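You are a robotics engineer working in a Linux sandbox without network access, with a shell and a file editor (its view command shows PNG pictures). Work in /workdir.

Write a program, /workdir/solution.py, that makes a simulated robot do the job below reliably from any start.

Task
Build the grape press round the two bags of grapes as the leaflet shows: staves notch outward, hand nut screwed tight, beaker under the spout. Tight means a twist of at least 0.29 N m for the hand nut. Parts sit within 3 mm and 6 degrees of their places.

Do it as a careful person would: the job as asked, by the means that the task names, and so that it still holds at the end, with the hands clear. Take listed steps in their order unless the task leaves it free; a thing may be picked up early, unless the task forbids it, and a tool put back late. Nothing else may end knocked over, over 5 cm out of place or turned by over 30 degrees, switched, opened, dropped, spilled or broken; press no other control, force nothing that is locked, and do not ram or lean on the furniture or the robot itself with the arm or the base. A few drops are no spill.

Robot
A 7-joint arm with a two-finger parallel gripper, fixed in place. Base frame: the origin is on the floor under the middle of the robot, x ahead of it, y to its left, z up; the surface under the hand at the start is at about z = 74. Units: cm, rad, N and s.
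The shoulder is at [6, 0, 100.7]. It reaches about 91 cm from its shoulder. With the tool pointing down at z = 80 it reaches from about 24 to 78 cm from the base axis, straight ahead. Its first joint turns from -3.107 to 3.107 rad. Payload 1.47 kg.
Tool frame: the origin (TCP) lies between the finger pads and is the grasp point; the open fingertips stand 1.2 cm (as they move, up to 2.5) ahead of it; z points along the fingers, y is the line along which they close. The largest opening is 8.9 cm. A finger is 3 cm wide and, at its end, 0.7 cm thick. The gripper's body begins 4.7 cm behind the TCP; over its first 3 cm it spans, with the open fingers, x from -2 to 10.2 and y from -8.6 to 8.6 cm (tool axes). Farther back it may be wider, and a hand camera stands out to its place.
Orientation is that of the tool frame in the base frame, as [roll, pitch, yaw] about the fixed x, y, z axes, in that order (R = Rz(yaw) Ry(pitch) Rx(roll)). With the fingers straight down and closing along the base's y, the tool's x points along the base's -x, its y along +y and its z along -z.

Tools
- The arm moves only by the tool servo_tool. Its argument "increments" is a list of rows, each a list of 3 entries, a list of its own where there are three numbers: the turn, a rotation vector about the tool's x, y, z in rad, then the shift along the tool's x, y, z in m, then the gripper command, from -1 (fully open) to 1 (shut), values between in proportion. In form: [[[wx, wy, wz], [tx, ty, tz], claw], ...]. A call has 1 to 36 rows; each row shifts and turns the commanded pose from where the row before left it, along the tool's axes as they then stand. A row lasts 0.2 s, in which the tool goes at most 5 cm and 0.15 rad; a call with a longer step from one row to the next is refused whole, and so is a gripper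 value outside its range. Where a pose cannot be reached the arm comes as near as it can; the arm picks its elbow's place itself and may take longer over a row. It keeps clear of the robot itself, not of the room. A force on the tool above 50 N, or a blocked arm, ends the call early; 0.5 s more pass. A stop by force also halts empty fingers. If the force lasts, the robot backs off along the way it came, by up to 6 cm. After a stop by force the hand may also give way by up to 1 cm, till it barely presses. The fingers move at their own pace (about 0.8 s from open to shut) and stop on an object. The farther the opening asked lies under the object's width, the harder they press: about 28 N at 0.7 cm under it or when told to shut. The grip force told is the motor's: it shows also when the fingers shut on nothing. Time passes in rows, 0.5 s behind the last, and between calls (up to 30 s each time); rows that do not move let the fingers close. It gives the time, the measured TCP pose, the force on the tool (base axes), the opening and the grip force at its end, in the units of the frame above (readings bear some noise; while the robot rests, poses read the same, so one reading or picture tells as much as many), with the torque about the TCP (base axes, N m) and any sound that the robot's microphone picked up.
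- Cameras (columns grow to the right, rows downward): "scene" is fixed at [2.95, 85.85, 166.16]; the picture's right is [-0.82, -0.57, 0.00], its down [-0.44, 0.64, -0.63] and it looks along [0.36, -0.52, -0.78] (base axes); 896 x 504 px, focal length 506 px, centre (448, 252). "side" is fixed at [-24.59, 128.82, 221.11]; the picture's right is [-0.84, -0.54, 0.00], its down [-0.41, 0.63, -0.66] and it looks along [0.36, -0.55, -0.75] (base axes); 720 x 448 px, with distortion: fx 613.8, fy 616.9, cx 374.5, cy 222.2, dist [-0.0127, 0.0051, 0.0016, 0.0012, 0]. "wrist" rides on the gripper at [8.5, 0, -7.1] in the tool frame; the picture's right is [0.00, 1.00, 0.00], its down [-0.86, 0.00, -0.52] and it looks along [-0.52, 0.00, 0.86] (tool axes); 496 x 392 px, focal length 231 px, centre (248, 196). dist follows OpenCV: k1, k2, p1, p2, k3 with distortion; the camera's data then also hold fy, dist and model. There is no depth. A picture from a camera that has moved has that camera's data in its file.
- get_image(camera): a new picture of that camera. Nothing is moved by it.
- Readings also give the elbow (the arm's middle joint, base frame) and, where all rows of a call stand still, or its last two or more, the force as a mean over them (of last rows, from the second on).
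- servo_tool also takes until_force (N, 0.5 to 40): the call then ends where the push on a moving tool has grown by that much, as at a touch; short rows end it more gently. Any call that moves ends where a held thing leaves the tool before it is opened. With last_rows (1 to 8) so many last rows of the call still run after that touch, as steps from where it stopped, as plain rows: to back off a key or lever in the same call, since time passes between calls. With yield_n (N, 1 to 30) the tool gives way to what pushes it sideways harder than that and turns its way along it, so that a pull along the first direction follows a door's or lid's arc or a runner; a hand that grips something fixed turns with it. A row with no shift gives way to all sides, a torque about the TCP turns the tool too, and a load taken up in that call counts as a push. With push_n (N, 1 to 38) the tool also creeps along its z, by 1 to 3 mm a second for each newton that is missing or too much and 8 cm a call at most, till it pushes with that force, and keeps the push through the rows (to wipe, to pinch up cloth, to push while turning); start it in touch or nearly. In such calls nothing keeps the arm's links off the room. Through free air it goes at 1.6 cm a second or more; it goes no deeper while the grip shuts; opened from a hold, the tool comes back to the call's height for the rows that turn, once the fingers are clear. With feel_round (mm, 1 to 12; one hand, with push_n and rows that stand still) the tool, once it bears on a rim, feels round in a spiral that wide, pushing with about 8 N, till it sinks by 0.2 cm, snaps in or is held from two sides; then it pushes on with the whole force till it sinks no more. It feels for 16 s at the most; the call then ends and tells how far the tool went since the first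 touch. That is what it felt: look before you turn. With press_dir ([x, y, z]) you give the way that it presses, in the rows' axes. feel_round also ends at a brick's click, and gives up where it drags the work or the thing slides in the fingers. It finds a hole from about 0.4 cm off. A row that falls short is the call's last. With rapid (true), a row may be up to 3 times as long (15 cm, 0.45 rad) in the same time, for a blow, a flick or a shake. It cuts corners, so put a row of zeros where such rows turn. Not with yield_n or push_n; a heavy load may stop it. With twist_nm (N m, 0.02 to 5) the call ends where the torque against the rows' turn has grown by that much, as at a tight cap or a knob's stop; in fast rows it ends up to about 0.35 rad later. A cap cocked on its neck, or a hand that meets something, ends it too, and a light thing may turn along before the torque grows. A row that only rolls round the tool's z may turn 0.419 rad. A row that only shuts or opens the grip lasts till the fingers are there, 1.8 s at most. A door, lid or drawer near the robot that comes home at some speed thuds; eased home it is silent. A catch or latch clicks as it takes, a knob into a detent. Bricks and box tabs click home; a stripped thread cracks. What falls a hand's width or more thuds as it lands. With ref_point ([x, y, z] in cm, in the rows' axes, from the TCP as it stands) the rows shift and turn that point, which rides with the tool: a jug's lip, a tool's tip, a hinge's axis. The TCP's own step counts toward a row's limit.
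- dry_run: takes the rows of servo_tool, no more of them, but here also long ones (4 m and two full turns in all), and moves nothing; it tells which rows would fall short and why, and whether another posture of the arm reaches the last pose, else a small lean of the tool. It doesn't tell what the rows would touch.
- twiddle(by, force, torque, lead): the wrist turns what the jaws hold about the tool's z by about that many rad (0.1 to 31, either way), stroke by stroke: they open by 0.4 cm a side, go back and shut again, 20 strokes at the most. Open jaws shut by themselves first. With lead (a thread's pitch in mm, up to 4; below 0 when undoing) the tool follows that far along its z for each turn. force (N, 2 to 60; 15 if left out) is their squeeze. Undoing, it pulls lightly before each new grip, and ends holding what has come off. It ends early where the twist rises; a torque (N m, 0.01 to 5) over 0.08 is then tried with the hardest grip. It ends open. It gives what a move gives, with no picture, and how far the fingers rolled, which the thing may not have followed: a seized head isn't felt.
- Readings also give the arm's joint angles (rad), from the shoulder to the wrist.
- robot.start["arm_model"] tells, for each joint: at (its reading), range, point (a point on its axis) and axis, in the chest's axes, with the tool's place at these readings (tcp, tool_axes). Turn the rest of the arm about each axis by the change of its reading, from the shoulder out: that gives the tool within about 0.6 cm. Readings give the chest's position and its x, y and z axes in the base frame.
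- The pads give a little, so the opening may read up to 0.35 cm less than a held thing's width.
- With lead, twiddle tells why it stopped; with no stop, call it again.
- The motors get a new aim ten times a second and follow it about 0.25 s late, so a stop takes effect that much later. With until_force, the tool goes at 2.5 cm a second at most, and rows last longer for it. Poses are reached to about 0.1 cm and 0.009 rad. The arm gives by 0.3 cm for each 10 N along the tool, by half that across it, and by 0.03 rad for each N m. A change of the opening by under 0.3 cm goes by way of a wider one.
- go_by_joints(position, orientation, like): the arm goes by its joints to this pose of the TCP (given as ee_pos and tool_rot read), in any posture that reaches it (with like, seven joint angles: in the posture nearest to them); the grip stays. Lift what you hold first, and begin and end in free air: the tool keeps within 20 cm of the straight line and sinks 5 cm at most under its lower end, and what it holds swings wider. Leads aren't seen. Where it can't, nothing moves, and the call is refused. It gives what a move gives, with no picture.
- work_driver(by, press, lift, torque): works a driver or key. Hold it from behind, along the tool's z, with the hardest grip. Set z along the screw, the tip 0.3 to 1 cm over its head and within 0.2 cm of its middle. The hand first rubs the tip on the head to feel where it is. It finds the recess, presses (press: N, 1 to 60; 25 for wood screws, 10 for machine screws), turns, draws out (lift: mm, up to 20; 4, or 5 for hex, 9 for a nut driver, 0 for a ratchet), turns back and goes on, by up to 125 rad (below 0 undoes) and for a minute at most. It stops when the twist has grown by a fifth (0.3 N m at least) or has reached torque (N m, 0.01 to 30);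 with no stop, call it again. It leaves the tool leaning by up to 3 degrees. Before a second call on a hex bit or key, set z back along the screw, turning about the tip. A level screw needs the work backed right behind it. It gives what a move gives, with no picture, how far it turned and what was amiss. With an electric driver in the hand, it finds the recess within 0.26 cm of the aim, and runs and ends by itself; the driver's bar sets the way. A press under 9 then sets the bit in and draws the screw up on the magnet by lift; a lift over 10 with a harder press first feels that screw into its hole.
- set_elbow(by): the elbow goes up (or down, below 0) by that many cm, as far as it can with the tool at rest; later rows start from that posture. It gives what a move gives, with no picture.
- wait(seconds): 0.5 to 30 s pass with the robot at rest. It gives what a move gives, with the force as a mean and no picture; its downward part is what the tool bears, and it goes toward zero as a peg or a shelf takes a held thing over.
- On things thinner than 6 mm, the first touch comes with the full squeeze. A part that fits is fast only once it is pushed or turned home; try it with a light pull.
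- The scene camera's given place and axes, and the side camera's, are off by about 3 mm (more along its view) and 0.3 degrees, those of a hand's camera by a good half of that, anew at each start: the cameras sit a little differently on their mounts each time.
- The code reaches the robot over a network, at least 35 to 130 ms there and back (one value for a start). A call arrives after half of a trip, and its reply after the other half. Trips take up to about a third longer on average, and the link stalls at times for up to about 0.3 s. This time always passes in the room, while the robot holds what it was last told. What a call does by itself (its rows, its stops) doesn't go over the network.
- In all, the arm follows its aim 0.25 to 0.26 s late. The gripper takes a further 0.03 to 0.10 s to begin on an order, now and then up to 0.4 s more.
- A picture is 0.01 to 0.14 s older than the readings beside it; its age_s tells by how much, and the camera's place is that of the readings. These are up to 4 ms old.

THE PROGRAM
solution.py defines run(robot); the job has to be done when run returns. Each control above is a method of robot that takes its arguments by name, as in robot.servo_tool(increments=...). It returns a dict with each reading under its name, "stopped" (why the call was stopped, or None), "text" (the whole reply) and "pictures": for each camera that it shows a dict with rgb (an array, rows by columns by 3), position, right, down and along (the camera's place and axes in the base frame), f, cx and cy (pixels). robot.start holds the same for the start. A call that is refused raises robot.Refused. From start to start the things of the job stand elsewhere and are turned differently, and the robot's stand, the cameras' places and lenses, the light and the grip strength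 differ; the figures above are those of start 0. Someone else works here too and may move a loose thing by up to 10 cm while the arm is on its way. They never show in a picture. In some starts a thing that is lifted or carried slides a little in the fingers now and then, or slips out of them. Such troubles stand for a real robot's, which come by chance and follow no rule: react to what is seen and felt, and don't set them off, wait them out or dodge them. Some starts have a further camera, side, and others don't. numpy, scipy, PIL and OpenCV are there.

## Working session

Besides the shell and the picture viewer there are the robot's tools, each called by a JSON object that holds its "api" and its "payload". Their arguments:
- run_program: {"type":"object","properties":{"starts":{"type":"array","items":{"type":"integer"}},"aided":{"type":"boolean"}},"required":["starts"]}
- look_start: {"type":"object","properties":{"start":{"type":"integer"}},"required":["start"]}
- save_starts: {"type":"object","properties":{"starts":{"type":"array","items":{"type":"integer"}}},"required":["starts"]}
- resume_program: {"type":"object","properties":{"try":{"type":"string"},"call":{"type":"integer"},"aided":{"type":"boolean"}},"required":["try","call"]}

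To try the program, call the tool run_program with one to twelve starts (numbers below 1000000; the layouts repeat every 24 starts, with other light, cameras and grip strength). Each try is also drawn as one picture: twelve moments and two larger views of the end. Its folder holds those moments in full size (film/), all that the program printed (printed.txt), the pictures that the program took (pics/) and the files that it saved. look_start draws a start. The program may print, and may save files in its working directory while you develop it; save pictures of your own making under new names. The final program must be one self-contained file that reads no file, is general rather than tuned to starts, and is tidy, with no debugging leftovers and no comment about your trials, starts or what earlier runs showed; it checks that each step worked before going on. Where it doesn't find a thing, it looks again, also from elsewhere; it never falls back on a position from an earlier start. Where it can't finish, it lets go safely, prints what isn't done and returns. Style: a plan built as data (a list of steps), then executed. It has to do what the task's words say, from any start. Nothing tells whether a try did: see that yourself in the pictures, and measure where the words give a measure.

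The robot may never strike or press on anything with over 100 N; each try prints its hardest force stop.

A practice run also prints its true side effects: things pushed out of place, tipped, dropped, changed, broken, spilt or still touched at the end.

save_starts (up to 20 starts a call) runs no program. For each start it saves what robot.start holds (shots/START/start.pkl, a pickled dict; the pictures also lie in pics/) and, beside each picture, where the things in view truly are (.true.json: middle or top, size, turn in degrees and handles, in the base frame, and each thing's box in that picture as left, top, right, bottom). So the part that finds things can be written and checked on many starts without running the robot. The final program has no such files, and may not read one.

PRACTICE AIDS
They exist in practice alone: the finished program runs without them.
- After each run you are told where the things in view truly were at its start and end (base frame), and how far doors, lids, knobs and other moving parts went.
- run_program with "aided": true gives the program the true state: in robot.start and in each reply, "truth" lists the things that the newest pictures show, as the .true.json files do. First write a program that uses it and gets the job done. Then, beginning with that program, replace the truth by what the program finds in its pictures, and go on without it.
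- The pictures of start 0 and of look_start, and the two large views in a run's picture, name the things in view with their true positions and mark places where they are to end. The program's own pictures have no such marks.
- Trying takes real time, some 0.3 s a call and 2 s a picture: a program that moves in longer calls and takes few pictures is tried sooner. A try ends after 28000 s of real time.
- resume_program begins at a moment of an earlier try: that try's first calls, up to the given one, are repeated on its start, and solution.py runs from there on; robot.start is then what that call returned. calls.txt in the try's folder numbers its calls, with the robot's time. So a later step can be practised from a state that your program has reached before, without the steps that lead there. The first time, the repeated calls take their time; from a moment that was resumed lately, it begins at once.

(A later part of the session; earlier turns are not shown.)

```bash
cd /workdir; cat dev/src/f_plan.py; cat dev/t41.py; ls runs | tail -14
```

```text
# ---------------------------------------------------------------- choosing grips and routes

CRUISE = TABLE + 8.5
# Ways to bring a pose within reach: so far toward the robot, with so much lean.
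EASINGS = ((0, 0), (0, 0.1), (0, 0.2), (2, 0), (2, 0.3), (5, 0), (5, 0.4), (10, 0), (10, 0.4), (16, 0),
           (-5, 0), (-10, 0))


def waypoints(way, step=1.5):
    """Points along a way that ends at the origin, from its end outward."""
    corners = np.array([*way, (0, 0, 0)], float)[::-1]
    return np.vstack([np.linspace(a, b, int(norm(b - a) / step) + 1, endpoint=False)
                      for a, b in zip(corners, corners[1:])] + [corners[-1]])


def escape(scene, part, fixed):
    """The way to lift a part: straight up or, from under something fixed, first aside."""
    least = min(gap(part, fixed), 0) - 0.15

    def free(way, margin):
        above = [np.add(way[0], (0, 0, z)) for z in range(0, 14, 2)]
        return (all(gap(part.shifted(offset), fixed) > least for offset in waypoints(way, 0.7))
                and all(gap(part.shifted(offset), fixed) > margin for offset in above))

    outward = bearing(part.middle - scene.press[:3, 3])
    asides = [circle(reach, 1, outward + swing)[0] for reach in (2, 4, 6, 9) for swing in (0, 0.8, -0.8, 1.6, -1.6, pi)]
    ways = (((*aside, 4), (*aside, 0.3)) for aside in asides)
    return LIFT if free(LIFT, least) else next((way for way in ways if free(way, 0.8)), LIFT)


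class Holds:
    """What it costs to hold a part at a seat, for each of its twins and grips.

    The hand has to be free along the seat's way. To pick the part up it also comes in along its fingers.
    A part that is `held` at some width has one grip only, and that may be a closer fit.
    """

    def __init__(self, arm, scene, part, seat, picking=True, held=None, ignored=()):
        self.arm, self.scene, self.picking, self.margin = arm, scene, picking, -0.08 if held else 0.1
        self.seat, self.others = seat, scene.bodies(part, *ignored)
        offsets = np.vstack([waypoints(seat.way), waypoints(seat.way_out)])
        self.offsets = np.unique(offsets[:, ::-1], axis=0)[:, ::-1]
        self.grips, self.widths, self.grip_cost = part.kind.grips
        last = seat.shifted((0, 0, seat.slack))
        self.touchy = self.others if held else [last, *self.others]
        if held:
            self.grips, self.widths, self.grip_cost = inv(part.pose)[None], np.array([held]), np.zeros(1)
        self.poses = last.pose @ part.kind.twins
        tools = self.poses[:, None] @ self.grips
        reach, roll = arm.stretch(tools)
        lean = np.arccos(np.clip(-tools[..., 2, 2], -1, 1))
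        self.cost = np.float32(0.5 * lean + lean ** 2 + 2 * np.abs(tools[..., 2, 1]) + 0.03 * roll ** 2
                               + 0.15 * np.maximum(reach - 60, 0) + 2 * np.maximum(roll - 2.6, 0))
        for tool in scene.shunned:
            self.cost += 1.5 * np.exp(-np.sum(((tools - tool) * [2, 2, 2, 0.5]) ** 2, axis=(2, 3)))
        self.cost[(reach > 65) | (lean > 1.35)] = np.inf
        for width in set(self.widths):
            some = np.isfinite(self.cost) & (self.widths == width)
            heights = tools[some][:, 2, :3] @ arm.hand(opening=width).shape.corners.T
            floor = min(seat.lowest, TABLE + BOARD) + self.margin - 0.1
            self.cost[some] += np.where(heights.min(axis=1) + tools[some][:, 2, 3] > floor, 0, np.inf)
        self.least = self.cost.min(axis=0)
        self.openings = {}

    def clearance(self, tool, opening, stations):
        """The least room that the hand has at some stations. Less is needed below than beside it."""
        if self.scene.clearance(self.arm.hand(tool, opening), self.touchy, 0.1) < self.margin - 0.05:
            return -1
        least = 0.3
        for station in stations:
            if least > self.margin:
                least = self.scene.clearance(self.arm.hand(shift(z=0.2) @ station, opening), self.others, least)
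        return least

    def check(self, grip):
        """Looks closely at a grip's cheapest twin and corrects its cost. Tells if that was done before."""
        at = self.cost[:, grip].argmin(), grip
        if at in self.openings:
            return True
        tool, width = self.poses[at[0]] @ self.grips[grip], self.widths[grip]
        along = [shift(*offset) @ tool for offset in self.offsets]
        inward = [tool @ shift(z=-back) for back in (0, 1.5, 3, 4.5)] if self.picking else []
        self.openings[at] = width + 0.3
        least = self.clearance(tool, self.openings[at], along + [shift(z=z) @ along[-1] for z in (2.5, 5)])
        if least > self.margin and self.picking:
            for spare in (1.6, 1.0, 0.6):
                self.openings[at] = min(width + spare, self.arm.widest)
                room = self.clearance(tool, self.openings[at], inward + [shift(z=z) @ inward[-1] for z in (2.5, 5)])
                if room > 0.15:
                    break
                self.cost[at] += 0.3
            least = min(least, room)
        if least > self.margin and self.in_reach([tool, along[-1], *inward[-1:]]):
            self.cost[at] += 4 * (0.3 - least) - 0.1
        else:
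            self.cost[at] = np.inf
        self.least[grip] = self.cost[:, grip].min()
        return False

    def in_reach(self, tools):
        joints, easy = self.arm.solve(tools)
        return easy.all() and all(self.scene.clearance(ball, self.others) > 0.9 for ball in self.arm.links(joints[0]))

    def hold(self, grip):
        """The tool pose, the part's pose and the fingers' opening for a checked grip."""
        twin = self.cost[:, grip].argmin()
        return self.poses[twin] @ self.grips[grip], self.poses[twin], self.openings[twin, grip]


def shared_grip(start, end):
    """The number of the cheapest grip that serves at both poses, if there is one."""
    while True:
        costs = start.grip_cost + start.least + end.least
        grip = costs.argmin()
        if np.isinf(costs[grip]):
            return None
        if end.check(grip) and start.check(grip):
            return grip


def free_spots(arm, scene, part, near):
    """Level places where a part may be put down near a point, the roomiest within easy reach first."""
    spots, others = scene.spots(2), scene.bodies(part)
    x, y, _ = moved(inv(scene.press), spots).T
    radius = max(part.shape.high - part.shape.middle)
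    room = np.min([y - BENCH_FRONT - 4, SIDE_WALL - 10 - x, x + 42, np.hypot(x - 13, y) - 6], axis=0)
    for body in others:
        points = moved(body.pose, body.shape.frame)
        points = points[isinstance(body, Part) | (points[:, 2] > TABLE + BOARD + 0.3), :2]
        if len(points):
            room = np.minimum(room, KDTree(points).query(spots[:, :2])[0])
        room[body.shape.distance(moved(inv(body.pose), spots + [0, 0, 1.5])) < 0] = 0
        room[norm(spots - body.middle, axis=1) < 6] = 0
    even, wide = (np.mean([scene.ground(spots + [*aside, 0]) == spots[:, 2] for aside in circle(reach, 12)], axis=0)
                  for reach in (3.5, radius))
    costs = (0.04 * norm(spots - near, axis=1) + 0.5 * np.maximum(radius + 7 - room, 0) - 3 * wide
             + 0.3 * np.maximum(np.abs(norm((spots - arm.shoulder)[:, :2], axis=1) - 48) - 10, 0))
    order = np.argsort(costs + np.random.normal(0, 0.1, len(costs)))
    spots = spots[order[((even == 1) & (room > 0.8 * radius))[order]]]
    while len(spots):
        yield spots[0]
        spots = spots[norm(spots - spots[0], axis=1) > 7]


def parking(arm, scene, part, near, rests):
    """Seats near a point where a part may be put down. Staves may go into the rack."""
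    others = [other for other in scene.parts if other is not part]
    strays = [other for other in others if not scene.seat_near(other)]
    for pocket in sorted(scene.pockets, key=lambda pocket: norm(pocket.middle - near)):
        if part.kind is STAVE and gap(pocket, others) > 0.5 and gap(pocket, strays, 4) > 3:
            for side in (0, pi):
                yield Seat(STAVE, pocket.pose @ turn(z=side), pocket.way)

    def steady(seat):
        below = seat.lowest - scene.ground(moved(seat.pose, seat.shape.corners))
        return (below.min() > -0.1 and np.mean(below < 0.1) > 0.75
                and gap(seat.shifted((0, 0, 1)), scene.bodies(part)) > 0.9)

    spots, first = list(free_spots(arm, scene, part, near)), np.random.uniform(0, pi / 4)
    for rest in rests:
        yaws = first + np.arange(0, 2 * pi / (part.kind.folds if abs(rest[2, 2]) > 0.999 else 1) - 0.01, pi / 4)
        groups = ([*filter(steady, (Seat(part.kind, shift(*spot) @ turn(z=yaw) @ rest, ((0, 0, 5), (0, 0, 3)))
                                    for yaw in yaws))] for spot in spots)
        for group in islice(filter(None, groups), 4):
            yield from group


def stopover(arm, scene, part, start, end):
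    """The first of the places where a part must be gripped anew on its way, and the grip that takes it there."""
    stops = [start, end] + [Holds(arm, scene, part, seat)
                            for seat in parking(arm, scene, part, part.middle, part.kind.rests)]
    links, checked, changed = np.zeros((len(stops), len(stops))), {}, range(len(stops))
    while True:
        least = np.array([stop.least for stop in stops])
        for k in changed:
            links[k] = links[:, k] = 5 + (start.grip_cost + least[k] + least).min(axis=1)
        costs, onward = dijkstra(links, indices=1, return_predecessors=True)
        if np.isinf(costs[0]):
            return None
        changed = [0]
        while changed[-1] != 1:
            changed.append(onward[changed[-1]])
        legs = [leg for leg in zip(changed, changed[1:]) if leg not in checked]
        if not legs:
            return stops[changed[1]], shared_grip(start, stops[changed[1]])
        for a, b in legs:
            checked[a, b] = shared_grip(stops[a], stops[b])


def elsewhere(arm, scene, part, start, held=None, righting=False):
    """The first free place to which some grip takes a part, and that grip. At worst it topples there.

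    For `righting` a part, it is set down as nearly upright as can be.
    """
    kind, pose = part.kind, arm.pose @ part.pose if held else part.pose
    rests = kind.rests + [kind.resting(share * kind.nearest_down(pose) - pose[2, :3]) for share in (2.5, 1, 0.4, 0)]
    if righting:
        rests = sorted(kind.tilts, key=lambda rest: np.random.uniform(0, 0.2) - rest[2, 2])
    for seat in parking(arm, scene, part, pose[:3, 3], rests):
        there = Holds(arm, scene, part, seat, False, held)
        grip = shared_grip(start or there, there)
        if grip is not None:
            return there, grip
    return None


def way_into_open(arm, scene, part):
    """Level offsets along which a part can slide to a place where the hand has room."""
    others, offsets = scene.bodies(part), lattice((0, 0), 17, 1, (0,)) @ scene.press[:3, :3].T
    places = part.middle + offsets
    places[:, 2] = scene.ground(places)
    play = np.array([scene.clearance(part.shifted(offset + [0, 0, 0.4]), others, 0.4) for offset in offsets])
    room = np.array([scene.clearance(Body(FUNNEL, shift(*place)), others, 0) for place in places])
    here = len(offsets) // 2
    front = moved(inv(scene.press), places)[:, 1]
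    free = (play > min(play[here], 0) - 0.3) & (front > min(BENCH_FRONT + 5, front[here] - 0.5))
    steps = norm(offsets - offsets[:, None], axis=2)
    lengths, back = dijkstra(steps * (steps < 1.5) * free * (2.2 - 3 * play - 0.2 * room), indices=here,
                             return_predecessors=True)
    too_far = np.maximum(norm((places - arm.shoulder)[:, :2], axis=1) - 62, 0)
    merit = 4 * room - 0.1 * lengths - 0.4 * too_far + np.random.normal(0, 0.2, len(room)) - 9 * (steps[here] < 2)
    way = [merit.argmax()]
    while way[-1] != here:
        way.append(back[way[-1]])
    return offsets[way[::-1]]


def dragging(arm, scene, part):
    """A tool pose with the shut fingertips on top of a part, and the offsets by which they can drag it."""
    random, others, way, drags = np.random.default_rng(), scene.bodies(part), way_into_open(arm, scene, part), {}
    tips = level(rectangle(-1.5, 1.5, -0.7, 0.7), fingertip(0))

    def free(tool):
        stations = [tool, *(shift(z=0.6) @ tool @ shift(z=-back) for back in (0, 2, 4.5))]
        return all(scene.clearance(arm.hand(station, 0), others, 0.4) > 0.35 for station in stations)

    for _ in range(5000):
        column = moved(part.pose, random.choice(part.shape.core)) + np.outer(np.arange(0, 9, 0.05), [0, 0, 1])
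        touch = column[part.shape.distance(moved(inv(part.pose), column)) < 0][-1]
        stance = turn(*random.normal(0, 0.55, 2)) @ turn(z=random.uniform(0, 2 * pi)) @ DOWN
        tool = shift(*touch) @ stance @ shift(*-tips[np.argmin(tips @ stance[2, :3])])
        tools = list(takewhile(free, (shift(*offset) @ tool for offset in way)))
        if len(tools) > 2 and gap(arm.hand(tool, 0), [part]) > -0.1:
            count = np.cumprod(arm.solve(tools)[1] & arm.solve(tools @ shift(z=-5))[1]).sum()
            if count > 2 and all(scene.clearance(ball, others) > 0.9 for ball in arm.links(arm.solve(tool)[0][0])):
                drags[count - norm(touch - part.middle) - 3 * stance[2, 2]] = tool, way[:count]
        if len(drags) > 25:
            break
    if not drags:
        raise Trouble(f"the hand cannot get at the {part.kind.name}")
    return drags[max(drags)]


def laden(arm, pose, load):
    """The hand and its load at a tool pose."""
    return [arm.hand(pose)] + [Body(part.shape, pose @ part.pose) for part in load]


def raised(arm, pose, load, height):
    """As a list, the pose within reach that has hand and load above a height, unless they are there already."""
    rise = height - min(body.lowest for body in laden(arm, pose, load))
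    if rise < 0.5:
        return []
    inward = unit((arm.shoulder - pose[:3, 3]) * [1, 1, 0])
    tries = np.array([shift(*pose[:3, 3] + inward * pull + [0, 0, rise]) @ turn(*np.cross([0, 0, lean], inward))
                      @ shift(*-pose[:3, 3]) @ pose for pull, lean in EASINGS])
    return list(tries[arm.solve(tries)[1]][:1])


def inland(arm, scene, load):
    """As a list, the pose that takes a load away from the bench's edge, as far as there is room for that."""
    def free(pose):
        return arm.solve(pose)[1][0] and all(scene.clearance(body, scene.bodies()) > 0.9
                                             for body in laden(arm, pose, load))

    edge = moved(inv(scene.press), laden(arm, arm.aim, load)[-1].middle)[1] - BENCH_FRONT
    poses = [shift(*scene.press[:3, :3] @ [0, y, 0.3 * y]) @ arm.aim for y in range(1, int(11 - edge))]
    return list(takewhile(free, poses))[1:][-1:]


def route(arm, scene, goal, load):
    """Poses that lead the hand and its load to a goal by the joints, no higher than need be."""
    others = scene.bodies()

    def survey(joints):
        pose = arm.forward(joints[None])[0][0]
        bodies = laden(arm, pose, load)
        room = min(scene.clearance(body, others, 2) for body in bodies + arm.links(joints))
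        return pose, room, min(body.lowest for body in bodies)

    def clear(stops, care):
        ends, rooms, heights = zip(*map(survey, stops[[0, -1]]))
        for a, b in zip(stops, stops[1:]):
            for joints in np.linspace(a, b, int(np.abs(b - a) @ [25, 25, 15, 20, 12, 12, 4]) + 3)[1:]:
                pose, room, height = survey(joints)
                gone, ahead = (care * np.dot(apart(pose, end), [0.2, 1.6]) - 0.2 for end in ends)
                if room < min(1.8 * care, gone + min(rooms[0], 0), ahead) or height < min(CRUISE, *heights) - 0.6:
                    return False
        return True

    for care, height in product((1, 0.35), CRUISE + np.array([0, 4, 8, 12, 15, 19, 24, 30])):
        poses = raised(arm, arm.pose, load, height) + raised(arm, goal, load, height) + [goal]
        joints, easy = arm.solve(poses)
        if easy.all() and clear(np.vstack([arm.joints, joints]), care):
            return poses
    return None


def viewpoints(arm, mount, target, distance, side, slant):
    """Tool poses that show a target from about that side and slant, the best first."""
    wish = np.array([-np.sin(slant) * np.cos(side), -np.sin(slant) * np.sin(side), -np.cos(slant)])
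    outward = bearing(target - arm.shoulder)
    poses, costs = [], []
    for roll, lean, swing, ahead, far in product(np.arange(16) * pi / 8, (-0.25, 0, 0.25, 0.5, 0.75),
                                                 (-0.3, 0, 0.3), (0.45, 0.2), (1, 1.3)):
        pose = turn(z=outward) @ turn(swing, -lean, 0) @ turn(z=roll) @ DOWN
        sight = pose[:3, :3] @ [-np.sin(ahead), 0, np.cos(ahead)]
        poses.append(shift(*(target - sight * distance * far - pose[:3, :3] @ mount[:3, 3])) @ pose)
        costs.append(3 * norm(sight - wish) + 0.6 * np.hypot(lean, swing) + 2 * far)
    joints, easy = arm.solve(poses)
    order = np.argsort(costs + 0.05 * np.abs(joints - arm.joints).max(axis=1))
    return np.array(poses)[order[easy[order]]]
from lib import *
import json,types
st=pickle.load(open('/workdir/shots/16/start.pkl','rb'))
arm=Arm(types.SimpleNamespace(start=st))
mount=inv(arm.pose)@camera_pose(st['pictures']['wrist'])
print(arm.limits.round(2).tolist()); print(arm.forward(np.zeros((1,7)))[1][0].round(1))
num=lambda f:int(f.split('/')[-1].split('_')[0])
for f in sorted(glob.glob('/workdir/runs/037_start184/pics/*_wrist.json'),key=num):
    if 474<num(f)<545:
        T=camera_pose(json.load(open(f)))@inv(mount);j,e=arm.solve(T);pv=arm.forward(j)[1][0]
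        print(num(f),T[:3,3].round(0),j[0].round(2),e,'elbow',pv[3].round(0),'wrist',pv[4].round(0))
036_start165
036_start169
037_start180
037_start181
037_start182
037_start183
037_start184
037_start185
037_start186
037_start187
037_start188
037_start189
037_start190
037_start191
```

```bash
cd /workdir; cat dev/src/g_job.py
```

```text
# ---------------------------------------------------------------- the plan

TOLERANCE = 0.25


@dataclass(eq=False)
class Step:
    """Bring a part of a kind to a place on the press, along a way of offsets that ends there.

    With a `twist` it is then screwed down till it takes that torque. With `slack` it is let go that much early.
    It is set anew unless it is seen `within` some distance of its place.
    """
    title: str
    kind: Kind
    place: np.ndarray
    way: tuple
    twist: float = 0.0
    slack: float = 0.0
    within: float = TOLERANCE
    seat: Seat = None
    part: Part = None
    attempts: int = 0


def spun(angle, way):
    return tuple(moved(turn(z=angle), way))


FLOOR = 7.2
PLAN = [
    Step("beaker under the spout", BEAKER, shift(11.35, 0, BOARD), ((2.6, 0, 8), (2.6, 0, 0.75), (0, 0, 0.75))),
    *(Step(f"bag {k + 1}", BAG, turn(z=k * pi) @ shift(0, 2.63, FLOOR),
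           spun(k * pi, ((0, 1.5, 6), (0, 1, 2.8), (0, 0, 2.6)))) for k in range(2)),
    *(Step(f"stave {k + 1}", STAVE, turn(z=k * pi / 4) @ shift(0, -5.45, FLOOR),
           ((0, 0, 9.5), (0, 0, 1.5)), slack=1.0) for k in range(8)),
    Step("hoop", HOOP, shift(z=FLOOR + 7.2), ((0, 0, 8), (0, 0, 2.6))),
    *(Step(f"half plate {k + 1}", PLATE, turn(z=k * pi) @ shift(0, 2.6, FLOOR + 5.8),
           spun(k * pi, ((0, 1.5, 6), (0, 0.05, 4.5), (0, 0, 3.9))), within=0.18) for k in range(2)),
    *(Step(f"block {k + 1}", BLOCK, turn(z=k * pi) @ shift(1.82, 0, FLOOR + 8.4) @ ENDWISE,
           spun(k * pi, ((1, 0, 4.5), (0, 0, 3), (0, 0, 1.3))), within=0.18) for k in range(2)),
    Step("disc", DISC, shift(z=FLOOR + 10.6), ((0, 0, 5.5), (0, 0, 3.7))),
    Step("washer", WASHER, shift(z=FLOOR + 11.8), ((0, 0, 4.3), (0, 0, 2.5))),
    Step("hand nut", NUT, shift(z=FLOOR + 12.3), ((0, 0, 3.8), (0, 0, 2.75)), twist=0.42),
]

# ---------------------------------------------------------------- carrying the plan out

PITCH_MM = 1.75
# How a part may slide and swivel between the pads, and points on a pad.
SLIDES = np.array([shift(z=z) @ turn(y=a) for z, a in product(np.arange(0, 2.7, 0.1), np.arange(-0.81, 0.82, 0.03))])
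PAD = np.array(list(product(np.linspace(-1.4, 1.4, 5), [0], (-0.2, -1))))
# The offsets that are tried in turn while a part catches at a rim.
ASIDE = [(0, 0), (0, 0), (0.08, 0), (-0.08, 0), (0, 0.08), (0, -0.08), (0.18, 0), (-0.18, 0), (0.1, 0.12),
         (-0.1, -0.12), (0.32, 0), (-0.32, 0)]
# In the press's frame: the middle of the area where each fixture is sought, and the points of the bench
# that are looked at, each with the side to look from.
FIXTURES = {RACK: (-28, -11), TRAY: (32, -3), LEAFLET: (0, 22)}
SURVEY = [(-32, -3, -0.8), (-32, -3, 0.8), (10, 0, 1.6), (38, 0, 2.3), (38, 0, -2.3), (10, 0, -1.6)]
# A fit or a search that comes up empty is a setback like any other.
SETBACKS = (Trouble, ValueError, IndexError)


class Worker:
    """Looks, grips and places.

    `load` holds the part in the fingers, with its pose in the tool frame; `trail` the poses that
    lead the hand out of a tight place; `lost` the kinds and last places of the missing parts.
    """

    def __init__(self, robot, plan):
        self.robot, self.arm, self.plan = robot, Arm(robot), plan
        self.mount = inv(self.arm.pose) @ camera_pose(robot.start["pictures"]["wrist"])
        self.scene, self.load, self.width, self.trail = None, [], 0, []
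        self.lost, self.searched, self.swing = [], True, 0

    # ---- looking

    def snap(self):
        picture = self.robot.get_image(camera="wrist")["pictures"]["wrist"]
        return View(picture, self.arm.pose @ self.mount, self.arm.hand())

    def look(self, target, distance, side, slant=0.4):
        """Takes a picture of a point from a free place that has it in sight."""
        for pose in viewpoints(self.arm, self.mount, target, distance, side, slant)[:150]:
            hand = self.arm.hand(pose)
            if self.scene is None:
                poses = [pose] if hand.lowest > TABLE + 24 else None
            elif hand.lowest > CRUISE and self.scene.clearance(hand, self.scene.bodies(), 3) > 2.5:
                poses = route(self.arm, self.scene, pose, self.load)
            else:
                poses = None
            if poses:
                self.follow(poses)
                return self.snap()
        if distance < 40:
            return self.look(target, distance + 10, side, slant / 2)
        raise self.hemmed_in()

    def sight_press(self):
        """A picture of the press's bowl, sought where the fixed camera sees red and then all around."""
        self.arm.glide(shift(z=max(0, TABLE + 34 - self.arm.pose[2, 3])) @ self.arm.pose)
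        picture = self.robot.start["pictures"]["scene"]
        place, area = red_patch(View(picture, camera_pose(picture)))
        around = [np.r_[circle(55, 1, side)[0], TABLE + 12] for side in (0, 0.6, -0.6, 1.2, -1.2)]
        for target in [place, *around] if area else around:
            view = self.look(target, 32, bearing(target - self.arm.shoulder) + 1.6)
            place, area = red_patch(view)
            if area > 60 and norm(place - target) > 10:
                view = self.look(place, 32, bearing(place - self.arm.shoulder) + 1.6)
            if area > 60:
                return view
        raise Trouble("the press is not to be seen")

    def find_press(self):
        """Finds the press, and with it how the hand camera sits."""
        view = self.sight_press()
        place = red_patch(view)[0]
        side = bearing(place - self.arm.shoulder) + self.swing
        poses = scatter(lattice(place, 3, 0.75), [np.eye(4)], np.arange(48) * pi / 24)
        views = [view] + [self.look(place + [0, 0, 1.5], 27, side + a) for a in (2.6, 0.6, -0.8, -2.4)]
        poses = [fit(PRESS, pose, views, leeway=STANDING)
                 for pose in search(PRESS, poses, views, 8, stray=(0.3, 0.3, 0, 0, 0, 0.05))]
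        pose = max((pose @ turn(z=k * pi / 4) for pose in poses for k in range(8)),
                   key=lambda pose: support(PRESS, pose, views))
        for _ in range(3):
            pose = calibrate(PRESS, pose, views)
            shown = [support(PRESS, pose, [each]) for each in views]
            if min(shown) > max(0.4, 0.78 * max(shown)):
                break
        else:
            self.swing += 0.4
            raise Trouble("the press does not show clearly")
        self.mount = inv(view.hand.pose) @ view.pose
        self.scene = Scene(pose)
        self.scene.find_fixture(LEAFLET, FIXTURES[LEAFLET], views)
        return views

    def survey(self):
        """Pictures of the whole bench, each time from other sides."""
        press, side = self.scene.press, bearing(self.scene.press[:, 0]) + self.swing
        self.swing += 1.0
        return [self.look(moved(press, [x, y, 1]), 37, side + swing) for x, y, swing in SURVEY]

    def take_stock(self):
        """Finds the press, what stands around it, and all parts."""
        views = self.find_press()
        for reach in (15, 22, 30):
            views += self.survey()
            for shape, side in FIXTURES.items():
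                self.scene.find_fixture(shape, side, views, reach)
            if all(shape in self.scene.fixtures for shape in FIXTURES):
                break
        else:
            self.scene = None
            raise Trouble("the rack, the tray or the leaflet is not to be seen")
        scene = self.scene
        for step in self.plan:
            step.seat = Seat(step.kind, scene.press @ step.place, step.way @ scene.press[:3, :3].T, step.slack)
            scene.seats.append(step.seat)
        scene.find_staves(views)
        self.lost = [(step.kind, None) for step in self.plan]
        for stave in scene.parts:
            self.lost.remove((stave.kind, None))
        self.spot_lost(views)

    def spot_lost(self, views, place=None):
        """Seeks the missing parts in some pictures, all over the bench or around a place."""
        spots = self.scene.spots()
        perches = spots[:0]
        if place is not None:
            off = norm((spots - place)[:, :2], axis=1)
            spots, perches = spots[off < 24], self.scene.perches(spots[off < 15])
        for part in self.scene.find_parts([kind for kind, _ in self.lost], spots, perches, views):
            _, last_place = self.lost.pop([kind for kind, _ in self.lost].index(part.kind))
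            part.doubted = last_place is not None
        self.searched = not self.lost

    def search_around(self, place, count):
        """Seeks the missing parts around a place, in so many pictures from all sides."""
        self.swing += 0.5
        height = 9 if norm((place - self.scene.press[:3, 3])[:2]) < 12 else 4
        views = [self.look(np.r_[place[:2], TABLE + height], 29, self.swing + k * 2 * pi / count, 0.85 - 0.45 * (k % 2))
                 for k in range(count)]
        for part in self.review(views):
            if not self.scene.seat_near(part):
                self.lose(part, part.middle)
        self.spot_lost(views, place)

    def find_lost(self):
        """Seeks the missing parts where they were last seen, then all over the bench, then at the press."""
        for place in [place for _, place in self.lost if place is not None]:
            if self.lost:
                self.search_around(place, 6)
        if self.lost:
            self.spot_lost(self.survey())
        if self.lost:
            self.search_around(self.scene.press[:3, 3], 8)
        self.searched = True

    def lose(self, part, place):
        self.scene.parts.remove(part)
        self.lost.append((part.kind, place))
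        self.searched = False

    def review(self, views):
        """Marks and gives the parts that seem to have moved."""
        stirred = [part for part in self.scene.parts if self.scene.stirred(part, views)]
        for part in stirred:
            part.doubted = True
        return stirred

    def inspect(self, part):
        """Looks at a part from two sides and notes where it is now."""
        scene = self.scene
        sides = bearing(part.middle - self.arm.shoulder) + np.arange(12) * pi / 6
        square_on = bearing(part.pose[:3, np.abs(part.pose[2, :3]).argmin()])
        awkward = 2 * np.cos(2 * (sides - sides[0])) + 4 * (part.kind is STAVE) * np.cos(4 * (sides - square_on))
        for slant in (0.62, 1.0):
            eyes = part.middle + 21 * np.c_[circle(np.sin(slant), 12, sides[0]), np.full(12, np.cos(slant))]
            merit = np.array([len(scene.in_sight(part, eye)) for eye in eyes]) - awkward
            if np.sort(merit)[-3] > 12 or part.lowest > TABLE + FLOOR - 1:
                break
        pairs = merit + merit[:, None] - 30 * np.maximum(np.cos(sides - sides[:, None]), -0.3)
        views = [self.look(part.middle, 21, sides[k], slant) for k in divmod(pairs.argmax(), 12)]
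        if scene.examine(part, views) < min(0.32 + 0.1 * part.misses, 0.52):
            scene.phantoms.append(part)
            self.lose(part, part.middle)
            raise Trouble(f"the {part.kind.name} is not where it was")
        self.review(views)
        part.doubted = False
        return views

    # ---- moving

    def expect(self, stopped):
        """Raises trouble if the load is gone or a move was stopped."""
        if self.load and self.arm.opening < max(self.width - 1, 0.3 * self.width):
            place = (self.arm.before + self.arm.pose)[:3, 3] / 2
            self.lose(self.let_go(), place)
            raise Trouble("the part slipped out of the fingers")
        if stopped:
            raise Trouble(stopped.split(";")[0])

    def hemmed_in(self):
        """The trouble of finding no way. The hand is to rise a little before the next try."""
        self.trail = [shift(z=np.clip(TABLE + 24 - self.arm.hand().lowest, 0, 3)) @ self.arm.aim]
        return Trouble("there is no free way")

    def follow(self, poses):
        for pose in poses:
            self.expect(self.arm.jump(pose))

    def travel(self, pose):
        poses = route(self.arm, self.scene, pose, self.load)
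        if not poses:
            raise self.hemmed_in()
        self.follow(poses)

    def creep(self, pose, force=6):
        self.expect(self.arm.glide(pose, 0.5, until_force=force))

    def enter(self, pose):
        """Creeps into a tight place and keeps the way back in mind."""
        self.trail.append(self.arm.aim)
        self.creep(pose)

    def withdraw(self):
        while self.trail:
            self.creep(self.trail[-1], 14)
            self.trail.pop()

    def recover(self):
        """Gets the hand clear and empty. A part that catches on the way out is left where it is."""
        try:
            self.withdraw()
        except Trouble:
            if self.load:
                self.let_go()
            elif self.trail:
                self.trail.pop()
            raise
        if self.load:
            part = self.load[0]
            self.see_held(part)
            aside = elsewhere(self.arm, self.scene, part, None, self.width)
            if not aside:
                raise Trouble(f"there is no place to put the {part.kind.name} down")
            self.put(part, aside[0].seat, wary=False)

    # ---- handling

    def seize(self, part, start, grip, views):
        """Takes a last look at a part and grips it. Gives its pose in the tool frame."""
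        arm, scene = self.arm, self.scene
        tool, pose, opening = start.hold(grip)
        in_part, self.width = inv(pose) @ tool, start.widths[grip]
        scene.shunned.append(tool)
        arm.grip(opening)
        self.travel(tool @ shift(z=-4.5))
        view, others = self.snap(), scene.bodies(part)
        pose, _ = scene.settle(part.kind, pose, views + [view], others, (2, 1.5))
        part.misses += 1
        if len(scene.in_sight(part, view.eye)) > 12 and scene.trust(part.kind, pose, [view], others) < 0.17:
            raise Trouble(f"the {part.kind.name} has moved")
        part.doubted = True
        self.enter(pose @ in_part)
        arm.grip(0)
        if not max(self.width - 0.5, 0.1) < arm.opening < self.width + 0.35:
            arm.grip(opening)
            raise Trouble(f"the fingers missed the {part.kind.name}")
        off = unscrew(shift(z=-1.5) @ inv(arm.pose) @ arm.aim @ shift(z=1.5))
        return shift(z=1.5) @ screw(off * [1, 0, 1, 0, 1, 0]) @ shift(z=-1.5) @ inv(in_part)

    def pick(self, part, start, grip, views):
        """Grips a part and lifts it."""
        arm, scene = self.arm, self.scene
        part.gripped = self.seize(part, start, grip, views)
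        if part.kind is NUT and scene.on_spindle(part):
            self.loosen()
        scene.parts.remove(part)
        self.load, part.pose, part.tight, part.misses = [part], part.gripped, False, 0
        self.trail = [shift(*offset) @ arm.aim for offset in start.seat.way]
        self.withdraw()
        scene.shunned.pop()
        self.follow(inland(arm, scene, self.load))
        for above in raised(arm, arm.aim, self.load, CRUISE):
            self.travel(above)
        self.see_held(part)

    def see_held(self, part):
        """Notes how a part sits in the fingers, where it may have slid or turned. Gives how sure that is."""
        view, others, tool = self.snap(), self.scene.bodies(), self.arm.pose
        pads = tool @ shift(z=1.5) @ turn(y=np.arctan2(-tool[2, 0], -tool[2, 2]))
        known = [tool @ part.pose, tool @ part.gripped]
        poses = np.vstack([pads @ SLIDES @ inv(pads) @ pose for pose in known])
        touched = moved(tool @ shift(z=fingertip(self.arm.opening)), PAD)
        poses = poses[[part.shape.distance(moved(inv(pose), touched)).min() < 0.1 for pose in poses]]
        scores, shifts = likeness(part.shape, poses, [view], 3), norm((poses - known[0]) * [5, 5, 5, 1], axis=(1, 2))
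        poses = [*known, *leaders(part.shape, poses, scores, 7, 0.5),
                 *leaders(part.shape, poses, scores * (shifts < 1.5), 3, 0.3)]
        poses = [fit(part.shape, pose, [view], (5, 3, 2, 1.5), others, (0.07, 0.02, 0.1, 0.01, 0.03, 0.01), pads)
                 for pose in poses]
        scores = np.array([support(part.shape, pose, [view], others) for pose in poses])
        scores[2:] *= [gap(Body(part.shape, pose), others) > -0.3 for pose in poses[2:]]
        changes = np.array([min(np.dot(apart(pose, old), [1, 5]) for old in known) for pose in poses])
        best = np.argmin(np.where(scores >= 0.72 * scores.max(), changes - 3 * scores, np.inf))
        part.pose = inv(tool) @ poses[best]
        return scores[best]

    def carry(self, part, seat, wary):
        """Brings a held part to the start of a seat's way. Gives the twin of the seat that its grip allows."""
        for _ in range(4):
            holds = Holds(self.arm, self.scene, part, seat, False, self.width)
            if shared_grip(holds, holds) is None:
                break
            tool, pose, _ = holds.hold(0)
            self.travel(shift(*seat.way[0]) @ tool)
            sure = self.see_held(part) > 0.3
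            if np.dot(apart(tool @ part.pose, pose), [1, 5]) < 0.3 if sure else not wary:
                return pose
        raise Trouble(f"the {part.kind.name} sits askew in the fingers")

    def lower(self, part, goal, seat):
        """Lowers a held part the last bit into a seat. While it catches at the rim, it tries a little aside."""
        arm, height = self.arm, seat.way[-1, 2]
        across = unit(arm.pose[:3, 1] * [1, 1, 0])
        for x, y in ASIDE:
            self.see_held(part)
            tool = shift(*(x * np.cross(across, [0, 0, 1]) + y * across)) @ goal @ inv(part.pose)
            if apart(tool, arm.aim)[1] > 0.2:
                break
            self.creep(shift(z=height - 0.1) @ tool, 10)
            self.trail.append(arm.aim)
            arm.glide(shift(z=-0.15 if seat.slack else -0.8) @ tool, 0.15, until_force=12 if seat.slack else 8)
            self.expect(None)
            if moved(arm.pose @ part.pose - goal, part.shape.middle)[2] < max(0.3, height - 1.5, seat.slack / 2):
                return
            self.creep(self.trail.pop(), 15)
        raise Trouble(f"the {part.kind.name} does not go in")

    def tighten(self, twist):
        """Screws the nut between the fingers down, if the hand is in line with the spindle. Tells if it is tight."""
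        if self.arm.pose[2, 2] > -0.997 or norm((self.arm.pose - self.scene.press)[:2, 3]) > 0.3:
            return False
        for _ in range(5):
            stopped = self.arm.twiddle(by=20, lead=PITCH_MM, torque=twist)
            if stopped:
                return "torque asked" in stopped
        return False

    def loosen(self):
        """Screws the nut between the fingers off the spindle."""
        for _ in range(4):
            self.arm.twiddle(by=-20, lead=-PITCH_MM, force=40, torque=0.8)
            if self.arm.opening < self.width + 0.2:
                return
        self.arm.grip(self.width + 1.2)
        raise Trouble("the hand nut does not come off")

    def screw_down(self, nut, start, twist, views):
        """Grips the nut where it sits on the spindle and tightens it."""
        self.seize(nut, start, shared_grip(start, start), views)
        nut.tight = self.tighten(twist)
        self.arm.grip(self.width + 1.2)
        self.withdraw()

    def put(self, part, seat, twist=0.0, wary=True):
        """Sets a held part down in a seat, lets go and comes out again: backward, if a finger is under it."""
        goal = self.carry(part, seat, wary)
        self.scene.shunned.append(goal @ inv(part.pose))
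        for offset in seat.way[1:]:
            self.enter(shift(*offset) @ goal @ inv(part.pose))
        self.lower(part, goal, seat)
        self.scene.shunned.pop()
        part.tight = twist > 0 and self.tighten(twist)
        self.let_go()
        self.trail = [shift(*offset) @ self.arm.aim for offset in seat.way_out]
        if abs(self.arm.aim[2, 1]) > 0.3:
            self.trail = [self.arm.aim @ shift(z=-4.5)]
        self.withdraw()

    def drag(self, part):
        """Sets the shut fingertips on a part that cannot be gripped, and slides it into the open."""
        arm = self.arm
        tool, way = dragging(arm, self.scene, part)
        arm.grip(0)
        self.travel(shift(z=0.6) @ tool @ shift(z=-4.5))
        self.enter(shift(z=0.6) @ tool)
        self.lose(part, part.middle + way[-1] / 2)
        arm.glide(shift(z=-0.5) @ tool, 0.15, until_force=4)
        for step in np.diff(way, axis=0):
            if arm.glide(shift(*step) @ arm.aim, 0.3, push_n=7, press_dir=(-tool[2, :3]).tolist(), until_force=15):
                break
        self.trail = [shift(z=0.8) @ arm.pose @ shift(z=-back) for back in (4.5, 0)]
        self.withdraw()

    def let_go(self):
        """Eases the squeeze, so that the fingers do not spring wide, and opens them a little."""
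        part, opening = self.load.pop(), self.arm.opening
        part.pose, part.doubted = self.arm.pose @ part.pose, True
        self.scene.parts.append(part)
        self.arm.grip(opening - 0.25)
        self.arm.grip(max(self.width, opening) + 0.3)
        return part

    # ---- steps

    def in_place(self, step):
        """Whether a step's part was last seen at its place. A narrow limit widens with each attempt."""
        if not self.scene or step.part not in self.scene.parts or (step.twist and not step.part.tight):
            return False
        pose = step.kind.nearest_twin(step.part.pose, step.seat.pose)
        limit = min(step.within + 0.01 * step.attempts, TOLERANCE)
        return norm(step.part.middle - step.seat.middle) < limit and apart(pose, step.seat.pose)[1] < 0.09

    def done(self, step):
        return self.in_place(step) and not step.part.doubted

    def loose_parts(self):
        placed = [step.part for step in self.plan if self.in_place(step)]
        return [part for part in self.scene.parts if part not in placed]

    def holds(self, part, ignored=()):
        """The grips on a part where it is. From a seat it leaves by that seat's way."""
        seat = self.scene.seat_near(part)
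        way = seat.way if seat else escape(self.scene, part, self.scene.bodies(part, *self.loose_parts()))
        return Holds(self.arm, self.scene, part, Seat(part.kind, part.pose, way), ignored=ignored)

    def clear_away(self, parts):
        """Moves the first of some parts that can be gripped to a free place, or else drags one."""
        if not parts:
            raise Trouble("the hand has no room")
        for part in parts:
            views = self.inspect(part)
            start = self.holds(part)
            aside = shared_grip(start, start) is not None and elsewhere(self.arm, self.scene, part, start)
            if aside:
                self.pick(part, start, aside[1], views)
                return self.put(part, aside[0].seat, wary=False)
        return self.drag(parts[0])

    def neighbours(self, body, part, reach):
        """The other loose parts within reach of a body, the nearest first."""
        gaps = {other: gap(body, [other], reach) for other in self.loose_parts() if other is not part}
        return sorted((other for other in gaps if gaps[other] < reach), key=gaps.get)

    def bring(self, step, views):
        """Brings a step's part to its place or nearer to that: onto a stopover, or by making room for it."""
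        arm, scene, part = self.arm, self.scene, step.part
        end = Holds(arm, scene, part, step.seat, False)
        earlier = [other.part for other in self.plan[:self.plan.index(step) + 1]]
        in_way = [other for other in scene.parts if other not in earlier and any(
            gap(step.seat.shifted(offset), [other]) < 0.15 for offset in waypoints(step.seat.way))]
        if in_way:
            return self.clear_away(sorted(in_way, key=lambda other: -other.lowest))
        if shared_grip(end, end) is None:
            return self.clear_away(self.neighbours(step.seat, part, 8))
        start = self.holds(part)
        if shared_grip(start, start) is None:
            near = self.neighbours(part, part, 8)
            start = self.holds(part, near)
            return self.drag(part) if shared_grip(start, start) is None else self.clear_away(near)
        if step.twist and scene.on_spindle(part) and part.pose[2, 2] > 0.95 and not part.tight:
            return self.screw_down(part, start, step.twist, views)
        there, grip = end, shared_grip(start, end)
        if grip is None:
            there, grip = (stopover(arm, scene, part, start, end)
                           or elsewhere(arm, scene, part, start, righting=True) or (None, None))
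        if grip is None:
            near = self.neighbours(part, part, 15)
            return self.clear_away(near) if near and step.attempts % 2 else self.drag(part)
        self.pick(part, start, grip, views)
        self.put(part, there.seat, step.twist if there is end else 0.0)

    def choose(self, step):
        """The part for a step: the nearest loose one of its kind."""
        loose = [part for part in self.loose_parts() if part.kind is step.kind]
        if not loose:
            self.searched, step.attempts = False, step.attempts + 5
            raise Trouble(f"no {step.kind.name} is to be seen")
        return min(loose, key=lambda part: norm(part.middle - step.seat.middle))

    def attempt(self, step):
        """Looks at a step's part and, unless it is in place, works on it."""
        if self.scene is None:
            self.take_stock()
        self.recover()
        if self.lost and not self.searched:
            self.find_lost()
        for part in self.loose_parts():
            if part.doubted and part is not step.part:
                self.inspect(part)
        if step.part not in self.scene.parts:
            step.part = self.choose(step)
        views = self.inspect(step.part)
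        if not self.in_place(step):
            self.bring(step, views)

    def build(self):
        """Works at the first step that is not done, till none is left or one keeps failing."""
        while step := next((step for step in self.plan if not self.done(step)), None):
            step.attempts += 1
            if step.attempts > 22:
                return
            try:
                self.attempt(step)
            except SETBACKS as trouble:
                print(f"{step.title}: {trouble}")

    def leave(self):
        """Lets go of whatever is still held and lifts the hand clear."""
        for _ in range(4):
            try:
                self.recover()
                break
            except SETBACKS as trouble:
                print(f"leaving: {trouble}")
        if self.load:
            self.arm.glide(shift(z=TABLE - self.arm.aim[2, 3]) @ self.arm.aim, 0.5, until_force=4)
            self.let_go()
        self.arm.glide(shift(z=max(0, TABLE + 30 - self.arm.aim[2, 3])) @ self.arm.aim, until_force=15)


def run(robot):
    worker = Worker(robot, [copy(step) for step in PLAN])
    worker.build()
    worker.leave()
    undone = [step.title for step in worker.plan if not worker.done(step)]
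    print("Not done: " + ", ".join(undone) if undone else "The press is built and the hand nut is tight.")
```

```bash
cd /workdir; cat dev/src/dd_scene.py; grep -n -i -E "block|force|stop" runs/037_start184/calls.txt | head -40; sed -n 1,5p runs/037_start184/calls.txt
```

```text
# ---------------------------------------------------------------- what stands where

STANDING = (1, 1, 0.005, 3e-4, 3e-4, 0.3)
LIFT = ((0, 0, 4),)
NUDGES = np.array([shift(*nudge) for nudge in product(np.linspace(-1, 1, 13), repeat=3)])


class Part(Body):
    """A part of the press. It is `doubted` while it may have moved since it was last looked at.

    `lead` is the evidence gathered for the way round that it lies, `gripped` its pose in the tool frame
    when it was picked up, `misses` how often that failed since.
    """

    def __init__(self, kind, pose):
        super().__init__(kind.shape, pose)
        self.kind, self.doubted, self.tight, self.gripped, self.misses = kind, False, False, None, 0
        self.lead = 6 * (pose[2, 2] > 0.9)


class Seat(Body):
    """A place for a part of some kind, with the way of offsets that leads there and the empty hand's way out.

    The way ends `slack` above the place; from there the part slides home by itself.
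    """

    def __init__(self, kind, pose, way, slack=0.0):
        super().__init__(kind.shape, pose)
        self.kind, self.way, self.slack = kind, np.array(way, float), slack
        self.way_out = [*self.way[self.way[:, 2] > 4], *LIFT]


def probes(kind, poses):
    """For many poses, a dozen points inside the part."""
    return (poses[:, :3, :3] @ kind.shape.core[:12].T).swapaxes(1, 2) + poses[:, None, :3, 3]


def buried(kind, poses, others):
    """For many poses, the share of the part that would be inside other bodies."""
    points = probes(kind, poses).reshape(-1, 3)
    inside = np.zeros(len(points), bool)
    for body in others:
        local = moved(inv(body.pose), points)
        near = ((local > body.shape.low) & (local < body.shape.high)).all(axis=1)
        inside[near] |= body.shape.distance(local[near]) < 0
    return inside.reshape(len(poses), -1).mean(axis=1)


def tint(kind, poses, views):
    """For many poses, the share of the part that would have its colour in the pictures."""
    points = probes(kind, poses)
    good, count = np.zeros(len(poses)), np.zeros(len(poses))
    for view in views:
        cells = view.cells(view.project(points))
        fits = norm((view.hues[cells] - np.float32(kind.hue[:2])) / np.float32(kind.hue[2:]), axis=2) < 1
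        good += (fits * view.free[cells]).sum(axis=1)
        count += view.free[cells].sum(axis=1)
    return good / (count + 1)


class Scene:
    """The press, the things around it and the parts, as last seen.

    `shunned` are the tool poses where the hand had no luck, `phantoms` the parts that proved not to be there.
    """

    def __init__(self, press):
        self.press = press
        self.fixtures = {PRESS: Body(PRESS, press)}
        self.parts, self.seats, self.pockets, self.shunned, self.phantoms = [], [], [], [], []

    def bodies(self, *left_out):
        return [body for body in (*self.fixtures.values(), *self.parts) if body not in left_out]

    def room(self, points):
        """How far points are from the walls and the table."""
        x, y, z = np.moveaxis(moved(inv(self.press), points), -1, 0)
        return np.minimum(np.minimum(SIDE_WALL - x, BACK_WALL - y), z)

    def clearance(self, body, others, enough=1.0):
        return gap(body, others, min(enough, self.room(moved(body.pose, body.shape.corners)).min()))

    def ground(self, points):
        """The height of the table or the board under each point."""
        points = np.c_[points[:, :2], np.full(len(points), TABLE + BOARD / 2)]
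        on_board = [body.shape.distance(moved(inv(body.pose), points)) < 0 for body in self.fixtures.values()]
        return TABLE + BOARD * np.any(on_board, axis=0)

    def spots(self, step=1.0):
        """Places all over the bench where a part could lie."""
        spots = moved(self.press, list(product(np.arange(BENCH_END, SIDE_WALL, step),
                                               np.arange(BENCH_FRONT - 1, 30, step), [0])))
        spots[:, 2] = self.ground(spots)
        return spots

    def perches(self, spots):
        """Points over some spots where the middle of a part may be that leans or lies on something."""
        points = np.vstack([spots + [0, 0, z] for z in np.arange(1, 23)])
        near = np.min([body.shape.distance(moved(inv(body.pose), points)) for body in self.bodies()], axis=0)
        return points[(near > 0.1) & (near < 3.2)]

    def seat_near(self, part):
        """The seat that a part is in or just above, if there is one."""
        return next((seat for seat in self.seats + self.pockets
                     if seat.kind is part.kind and norm((part.middle - seat.middle) * [1, 1, 0.3]) < 1), None)

    def on_spindle(self, part):
        return part.kind in (DISC, WASHER, NUT) and norm((part.middle - self.press[:3, 3])[:2]) < 0.5

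    def in_sight(self, part, eye):
        """Which of some points in a part nothing hides from an eye."""
        points = moved(part.pose, part.shape.core[:30])
        hidden = [body.shape.hides(moved(inv(body.pose), points), moved(inv(body.pose), eye), 0)
                  for body in self.bodies(part)]
        return points[~np.any(hidden, axis=0)]

    def stirred(self, part, views):
        """Whether the views show a part's place well, and the part seems to have moved."""
        others = self.bodies(part)
        views = [view for view in views
                 if norm(view.eye - part.middle) < 34 and view.shows(self.in_sight(part, view.eye)).sum() > 20]
        if len(views) < 2:
            return False
        pose = fit(part.shape, part.pose, views, others=others)
        old, new = (support(part.shape, each, views, others) for each in (part.pose, pose))
        return new < 0.3 or (new > 1.8 * old and np.dot(apart(pose, part.pose), [1, 2]) > 0.5)

    def find_fixture(self, shape, side, views, reach=15):
        """Seeks the rack, the tray or the leaflet on its side of the press."""
        yaws = bearing(self.press[:, 0]) + np.arange(-0.7, 0.71, 0.05)
        poses = scatter(lattice(moved(self.press, [*side, 0]), reach, 1), [np.eye(4)], yaws)
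        others = [self.fixtures[PRESS]]
        poses = [fit(shape, pose, views, others=others, leeway=STANDING)
                 for pose in search(shape, poses, views, 4, stray=(0.4, 0.4, 0, 0, 0, 0.03))]
        scores = [support(shape, pose, views, others) for pose in poses]
        if max(scores) > 0.35:
            self.fixtures[shape] = Body(shape, poses[np.argmax(scores)])

    def sunk(self, kind, pose):
        """Whether a part would be deep in the table or a board."""
        corners = moved(pose, kind.shape.corners)
        return corners[:, 2].min() < self.ground(corners).min() - 0.6

    def trust(self, kind, pose, views, others):
        """How well edges and colour bear a part out."""
        colour = min(1, 0.3 + 1.4 * tint(kind, pose[None], views)[0])
        return support(kind.shape, pose, views, others) * colour * (0.4 if self.sunk(kind, pose) else 1)

    def settle(self, kind, pose, views, others, reaches=(4, 3, 2, 1.5)):
        """Fits a part's pose, flat on the ground if the pictures allow it. Gives it with its trust."""
        pose = fit(kind.shape, pose, views, reaches, others)
        trust = self.trust(kind, pose, views, others)
        flat = pose[:3, :3] @ kind.nearest_down(pose)
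        middle = moved(pose, kind.shape.middle)
        laid = shift(*middle) @ turn(*np.cross(flat, [0, 0, -1])) @ shift(*-middle) @ pose
        drop = self.ground(moved(pose, kind.shape.core[:40])).max() - Body(kind.shape, laid).lowest
        if flat[2] < -0.975 and abs(drop) < 0.5:
            laid = fit(kind.shape, shift(z=drop) @ laid, views, (2, 1.5), others, STANDING)
            laid_trust = self.trust(kind, laid, views, others)
            if laid_trust > (0.78 if kind is BAG and flat[2] < -0.995 else 0.93) * trust:
                return laid, laid_trust
        return pose, trust

    def examine(self, part, views):
        """Fits a part's pose anew, and makes sure that it is not just a lookalike. Gives its trust."""
        kind, others, seat = part.kind, self.bodies(part), self.seat_near(part)
        rough = self.settle(kind, part.pose, views, others, (6, 4, 3, 2, 1.5))[0]
        nudged = np.vstack([NUDGES @ rough, NUDGES @ part.pose])
        starts = [kind.nearest_twin(seat.pose, part.pose)] if seat else []
        starts += [rough, *leaders(kind.shape, nudged, likeness(kind.shape, nudged, views, 2), 4, 0.4)]
        fits = [self.settle(kind, pose, views, others, (3, 2, 1.5)) for pose in starts]
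        pose = max(fits, key=lambda pair: pair[1] * (1.08 if pair is fits[0] else 1))[0]
        poses = [pose] + [self.settle(kind, pose @ move, views, others)[0] for move in kind.alike]
        scores = [evidence(kind.shape, pose, views, others) - 30 * self.sunk(kind, pose)
                  + part.lead * (apart(kind.nearest_twin(pose, part.pose), part.pose)[1] < 0.7) for pose in poses]
        part.pose, part.lead = poses[np.argmax(scores)], min(np.ptp(sorted(scores)[-2:]), 10)
        return self.trust(kind, part.pose, views, others)

    def plausible(self, part):
        """Whether a new part would rest on something and go through nothing."""
        if self.on_spindle(part):
            return gap(part, self.parts) > -0.5
        others = self.bodies()
        return abs(self.clearance(part, others)) < 0.5 and buried(part.kind, part.pose[None], others)[0] < 0.2

    def candidates(self, kind, spots, rests, views):
        """The likeliest poses for a part of a kind that rests in some ways at some spots."""
        poses, scores = [], []
        for rest, batch in product(rests, (spots[k::3] for k in range(3))):
            count = 24 * (1 + (kind is HOOP))
            yaws = np.arange(count // (kind.folds if rest[2, 2] > 0.999 else 1)) * 2 * pi / count
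            likely = batch if kind is HOOP else batch[tint(kind, scatter(batch, [rest], [0]), views) > 0.2]
            tries = scatter(likely, [rest], yaws)
            score = likeness(kind.shape, tries, views, 4)
            best = np.argsort(-score)[:500]
            if len(best):
                poses.append(tries[best])
                scores.append(score[best] * np.minimum(1, 0.3 + 1.2 * tint(kind, tries[best], views))
                              * np.clip(1.2 - 2 * buried(kind, tries[best], self.bodies()), 0, 1))
        if not poses:
            return []
        return search(kind.shape, leaders(kind.shape, np.vstack(poses), np.hstack(scores), 60, 2), views, 10, 4)

    def find_parts(self, wanted, spots, perches, views):
        """Seeks parts of the wanted kinds: upright, then fallen, then on other things. Adds and gives them."""
        wanted, found, seen = list(wanted), [], []
        for stage, least in enumerate((0.52, 0.52, 0.36)):
            others = self.bodies()
            blanked = [view.unexplained(others) for view in views if wanted]
            for kind in dict.fromkeys(wanted):
                places, rests = [(spots, kind.rests[:1]), (spots, kind.tipped), (perches, kind.slants)][stage]
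                poses = [seat.pose for seat in self.seats + self.pockets if seat.kind is kind and self.plausible(seat)]
                for pose in (*poses, *self.candidates(kind, places, rests, blanked)):
                    seen.append(Part(kind, self.settle(kind, pose, views, others, (3, 2, 1.5))[0]))
            trusts = {part: self.belief(part, views, blanked) for part in seen if part.kind in wanted}
            for part in sorted(trusts, key=trusts.get, reverse=True):
                if trusts[part] > least and part.kind in wanted and self.plausible(part):
                    wanted.remove(part.kind)
                    found.append(part)
                    self.parts.append(part)
        return found

    def belief(self, part, views, blanked):
        """The trust in a new part. It is less if it has fallen, or was a phantom before."""
        trust = np.mean([self.trust(part.kind, part.pose, each, self.bodies()) for each in (views, blanked)])
        fooled = sum(other.kind is part.kind and norm(other.middle - part.middle) < 1 for other in self.phantoms)
        return trust * (1 if part.pose[2, 2] > 0.7 else 0.9) * 0.85 ** fooled

    def find_staves(self, views):
        """Notes the rack's pockets, and adds the staves that stand in them."""
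        self.pockets = [Seat(STAVE, self.fixtures[RACK].pose @ shift(x, y, BOARD), ((0, 0, 4.5), (0, 0, 2.7)))
                        for x, y in product((9.3, 3.1, -3.1, -9.3), (-3.1, 3.1))]
        self.parts += [Part(STAVE, pocket.pose) for pocket in self.pockets if any(
            self.trust(STAVE, pocket.pose @ turn(z=side), views, self.bodies()) > 0.26 for side in (0, pi))]
1 0.8 s servo_tool
2 2.9 s go_by_joints
3 3.0 s get_image
4 4.6 s go_by_joints
5 4.7 s get_image
```

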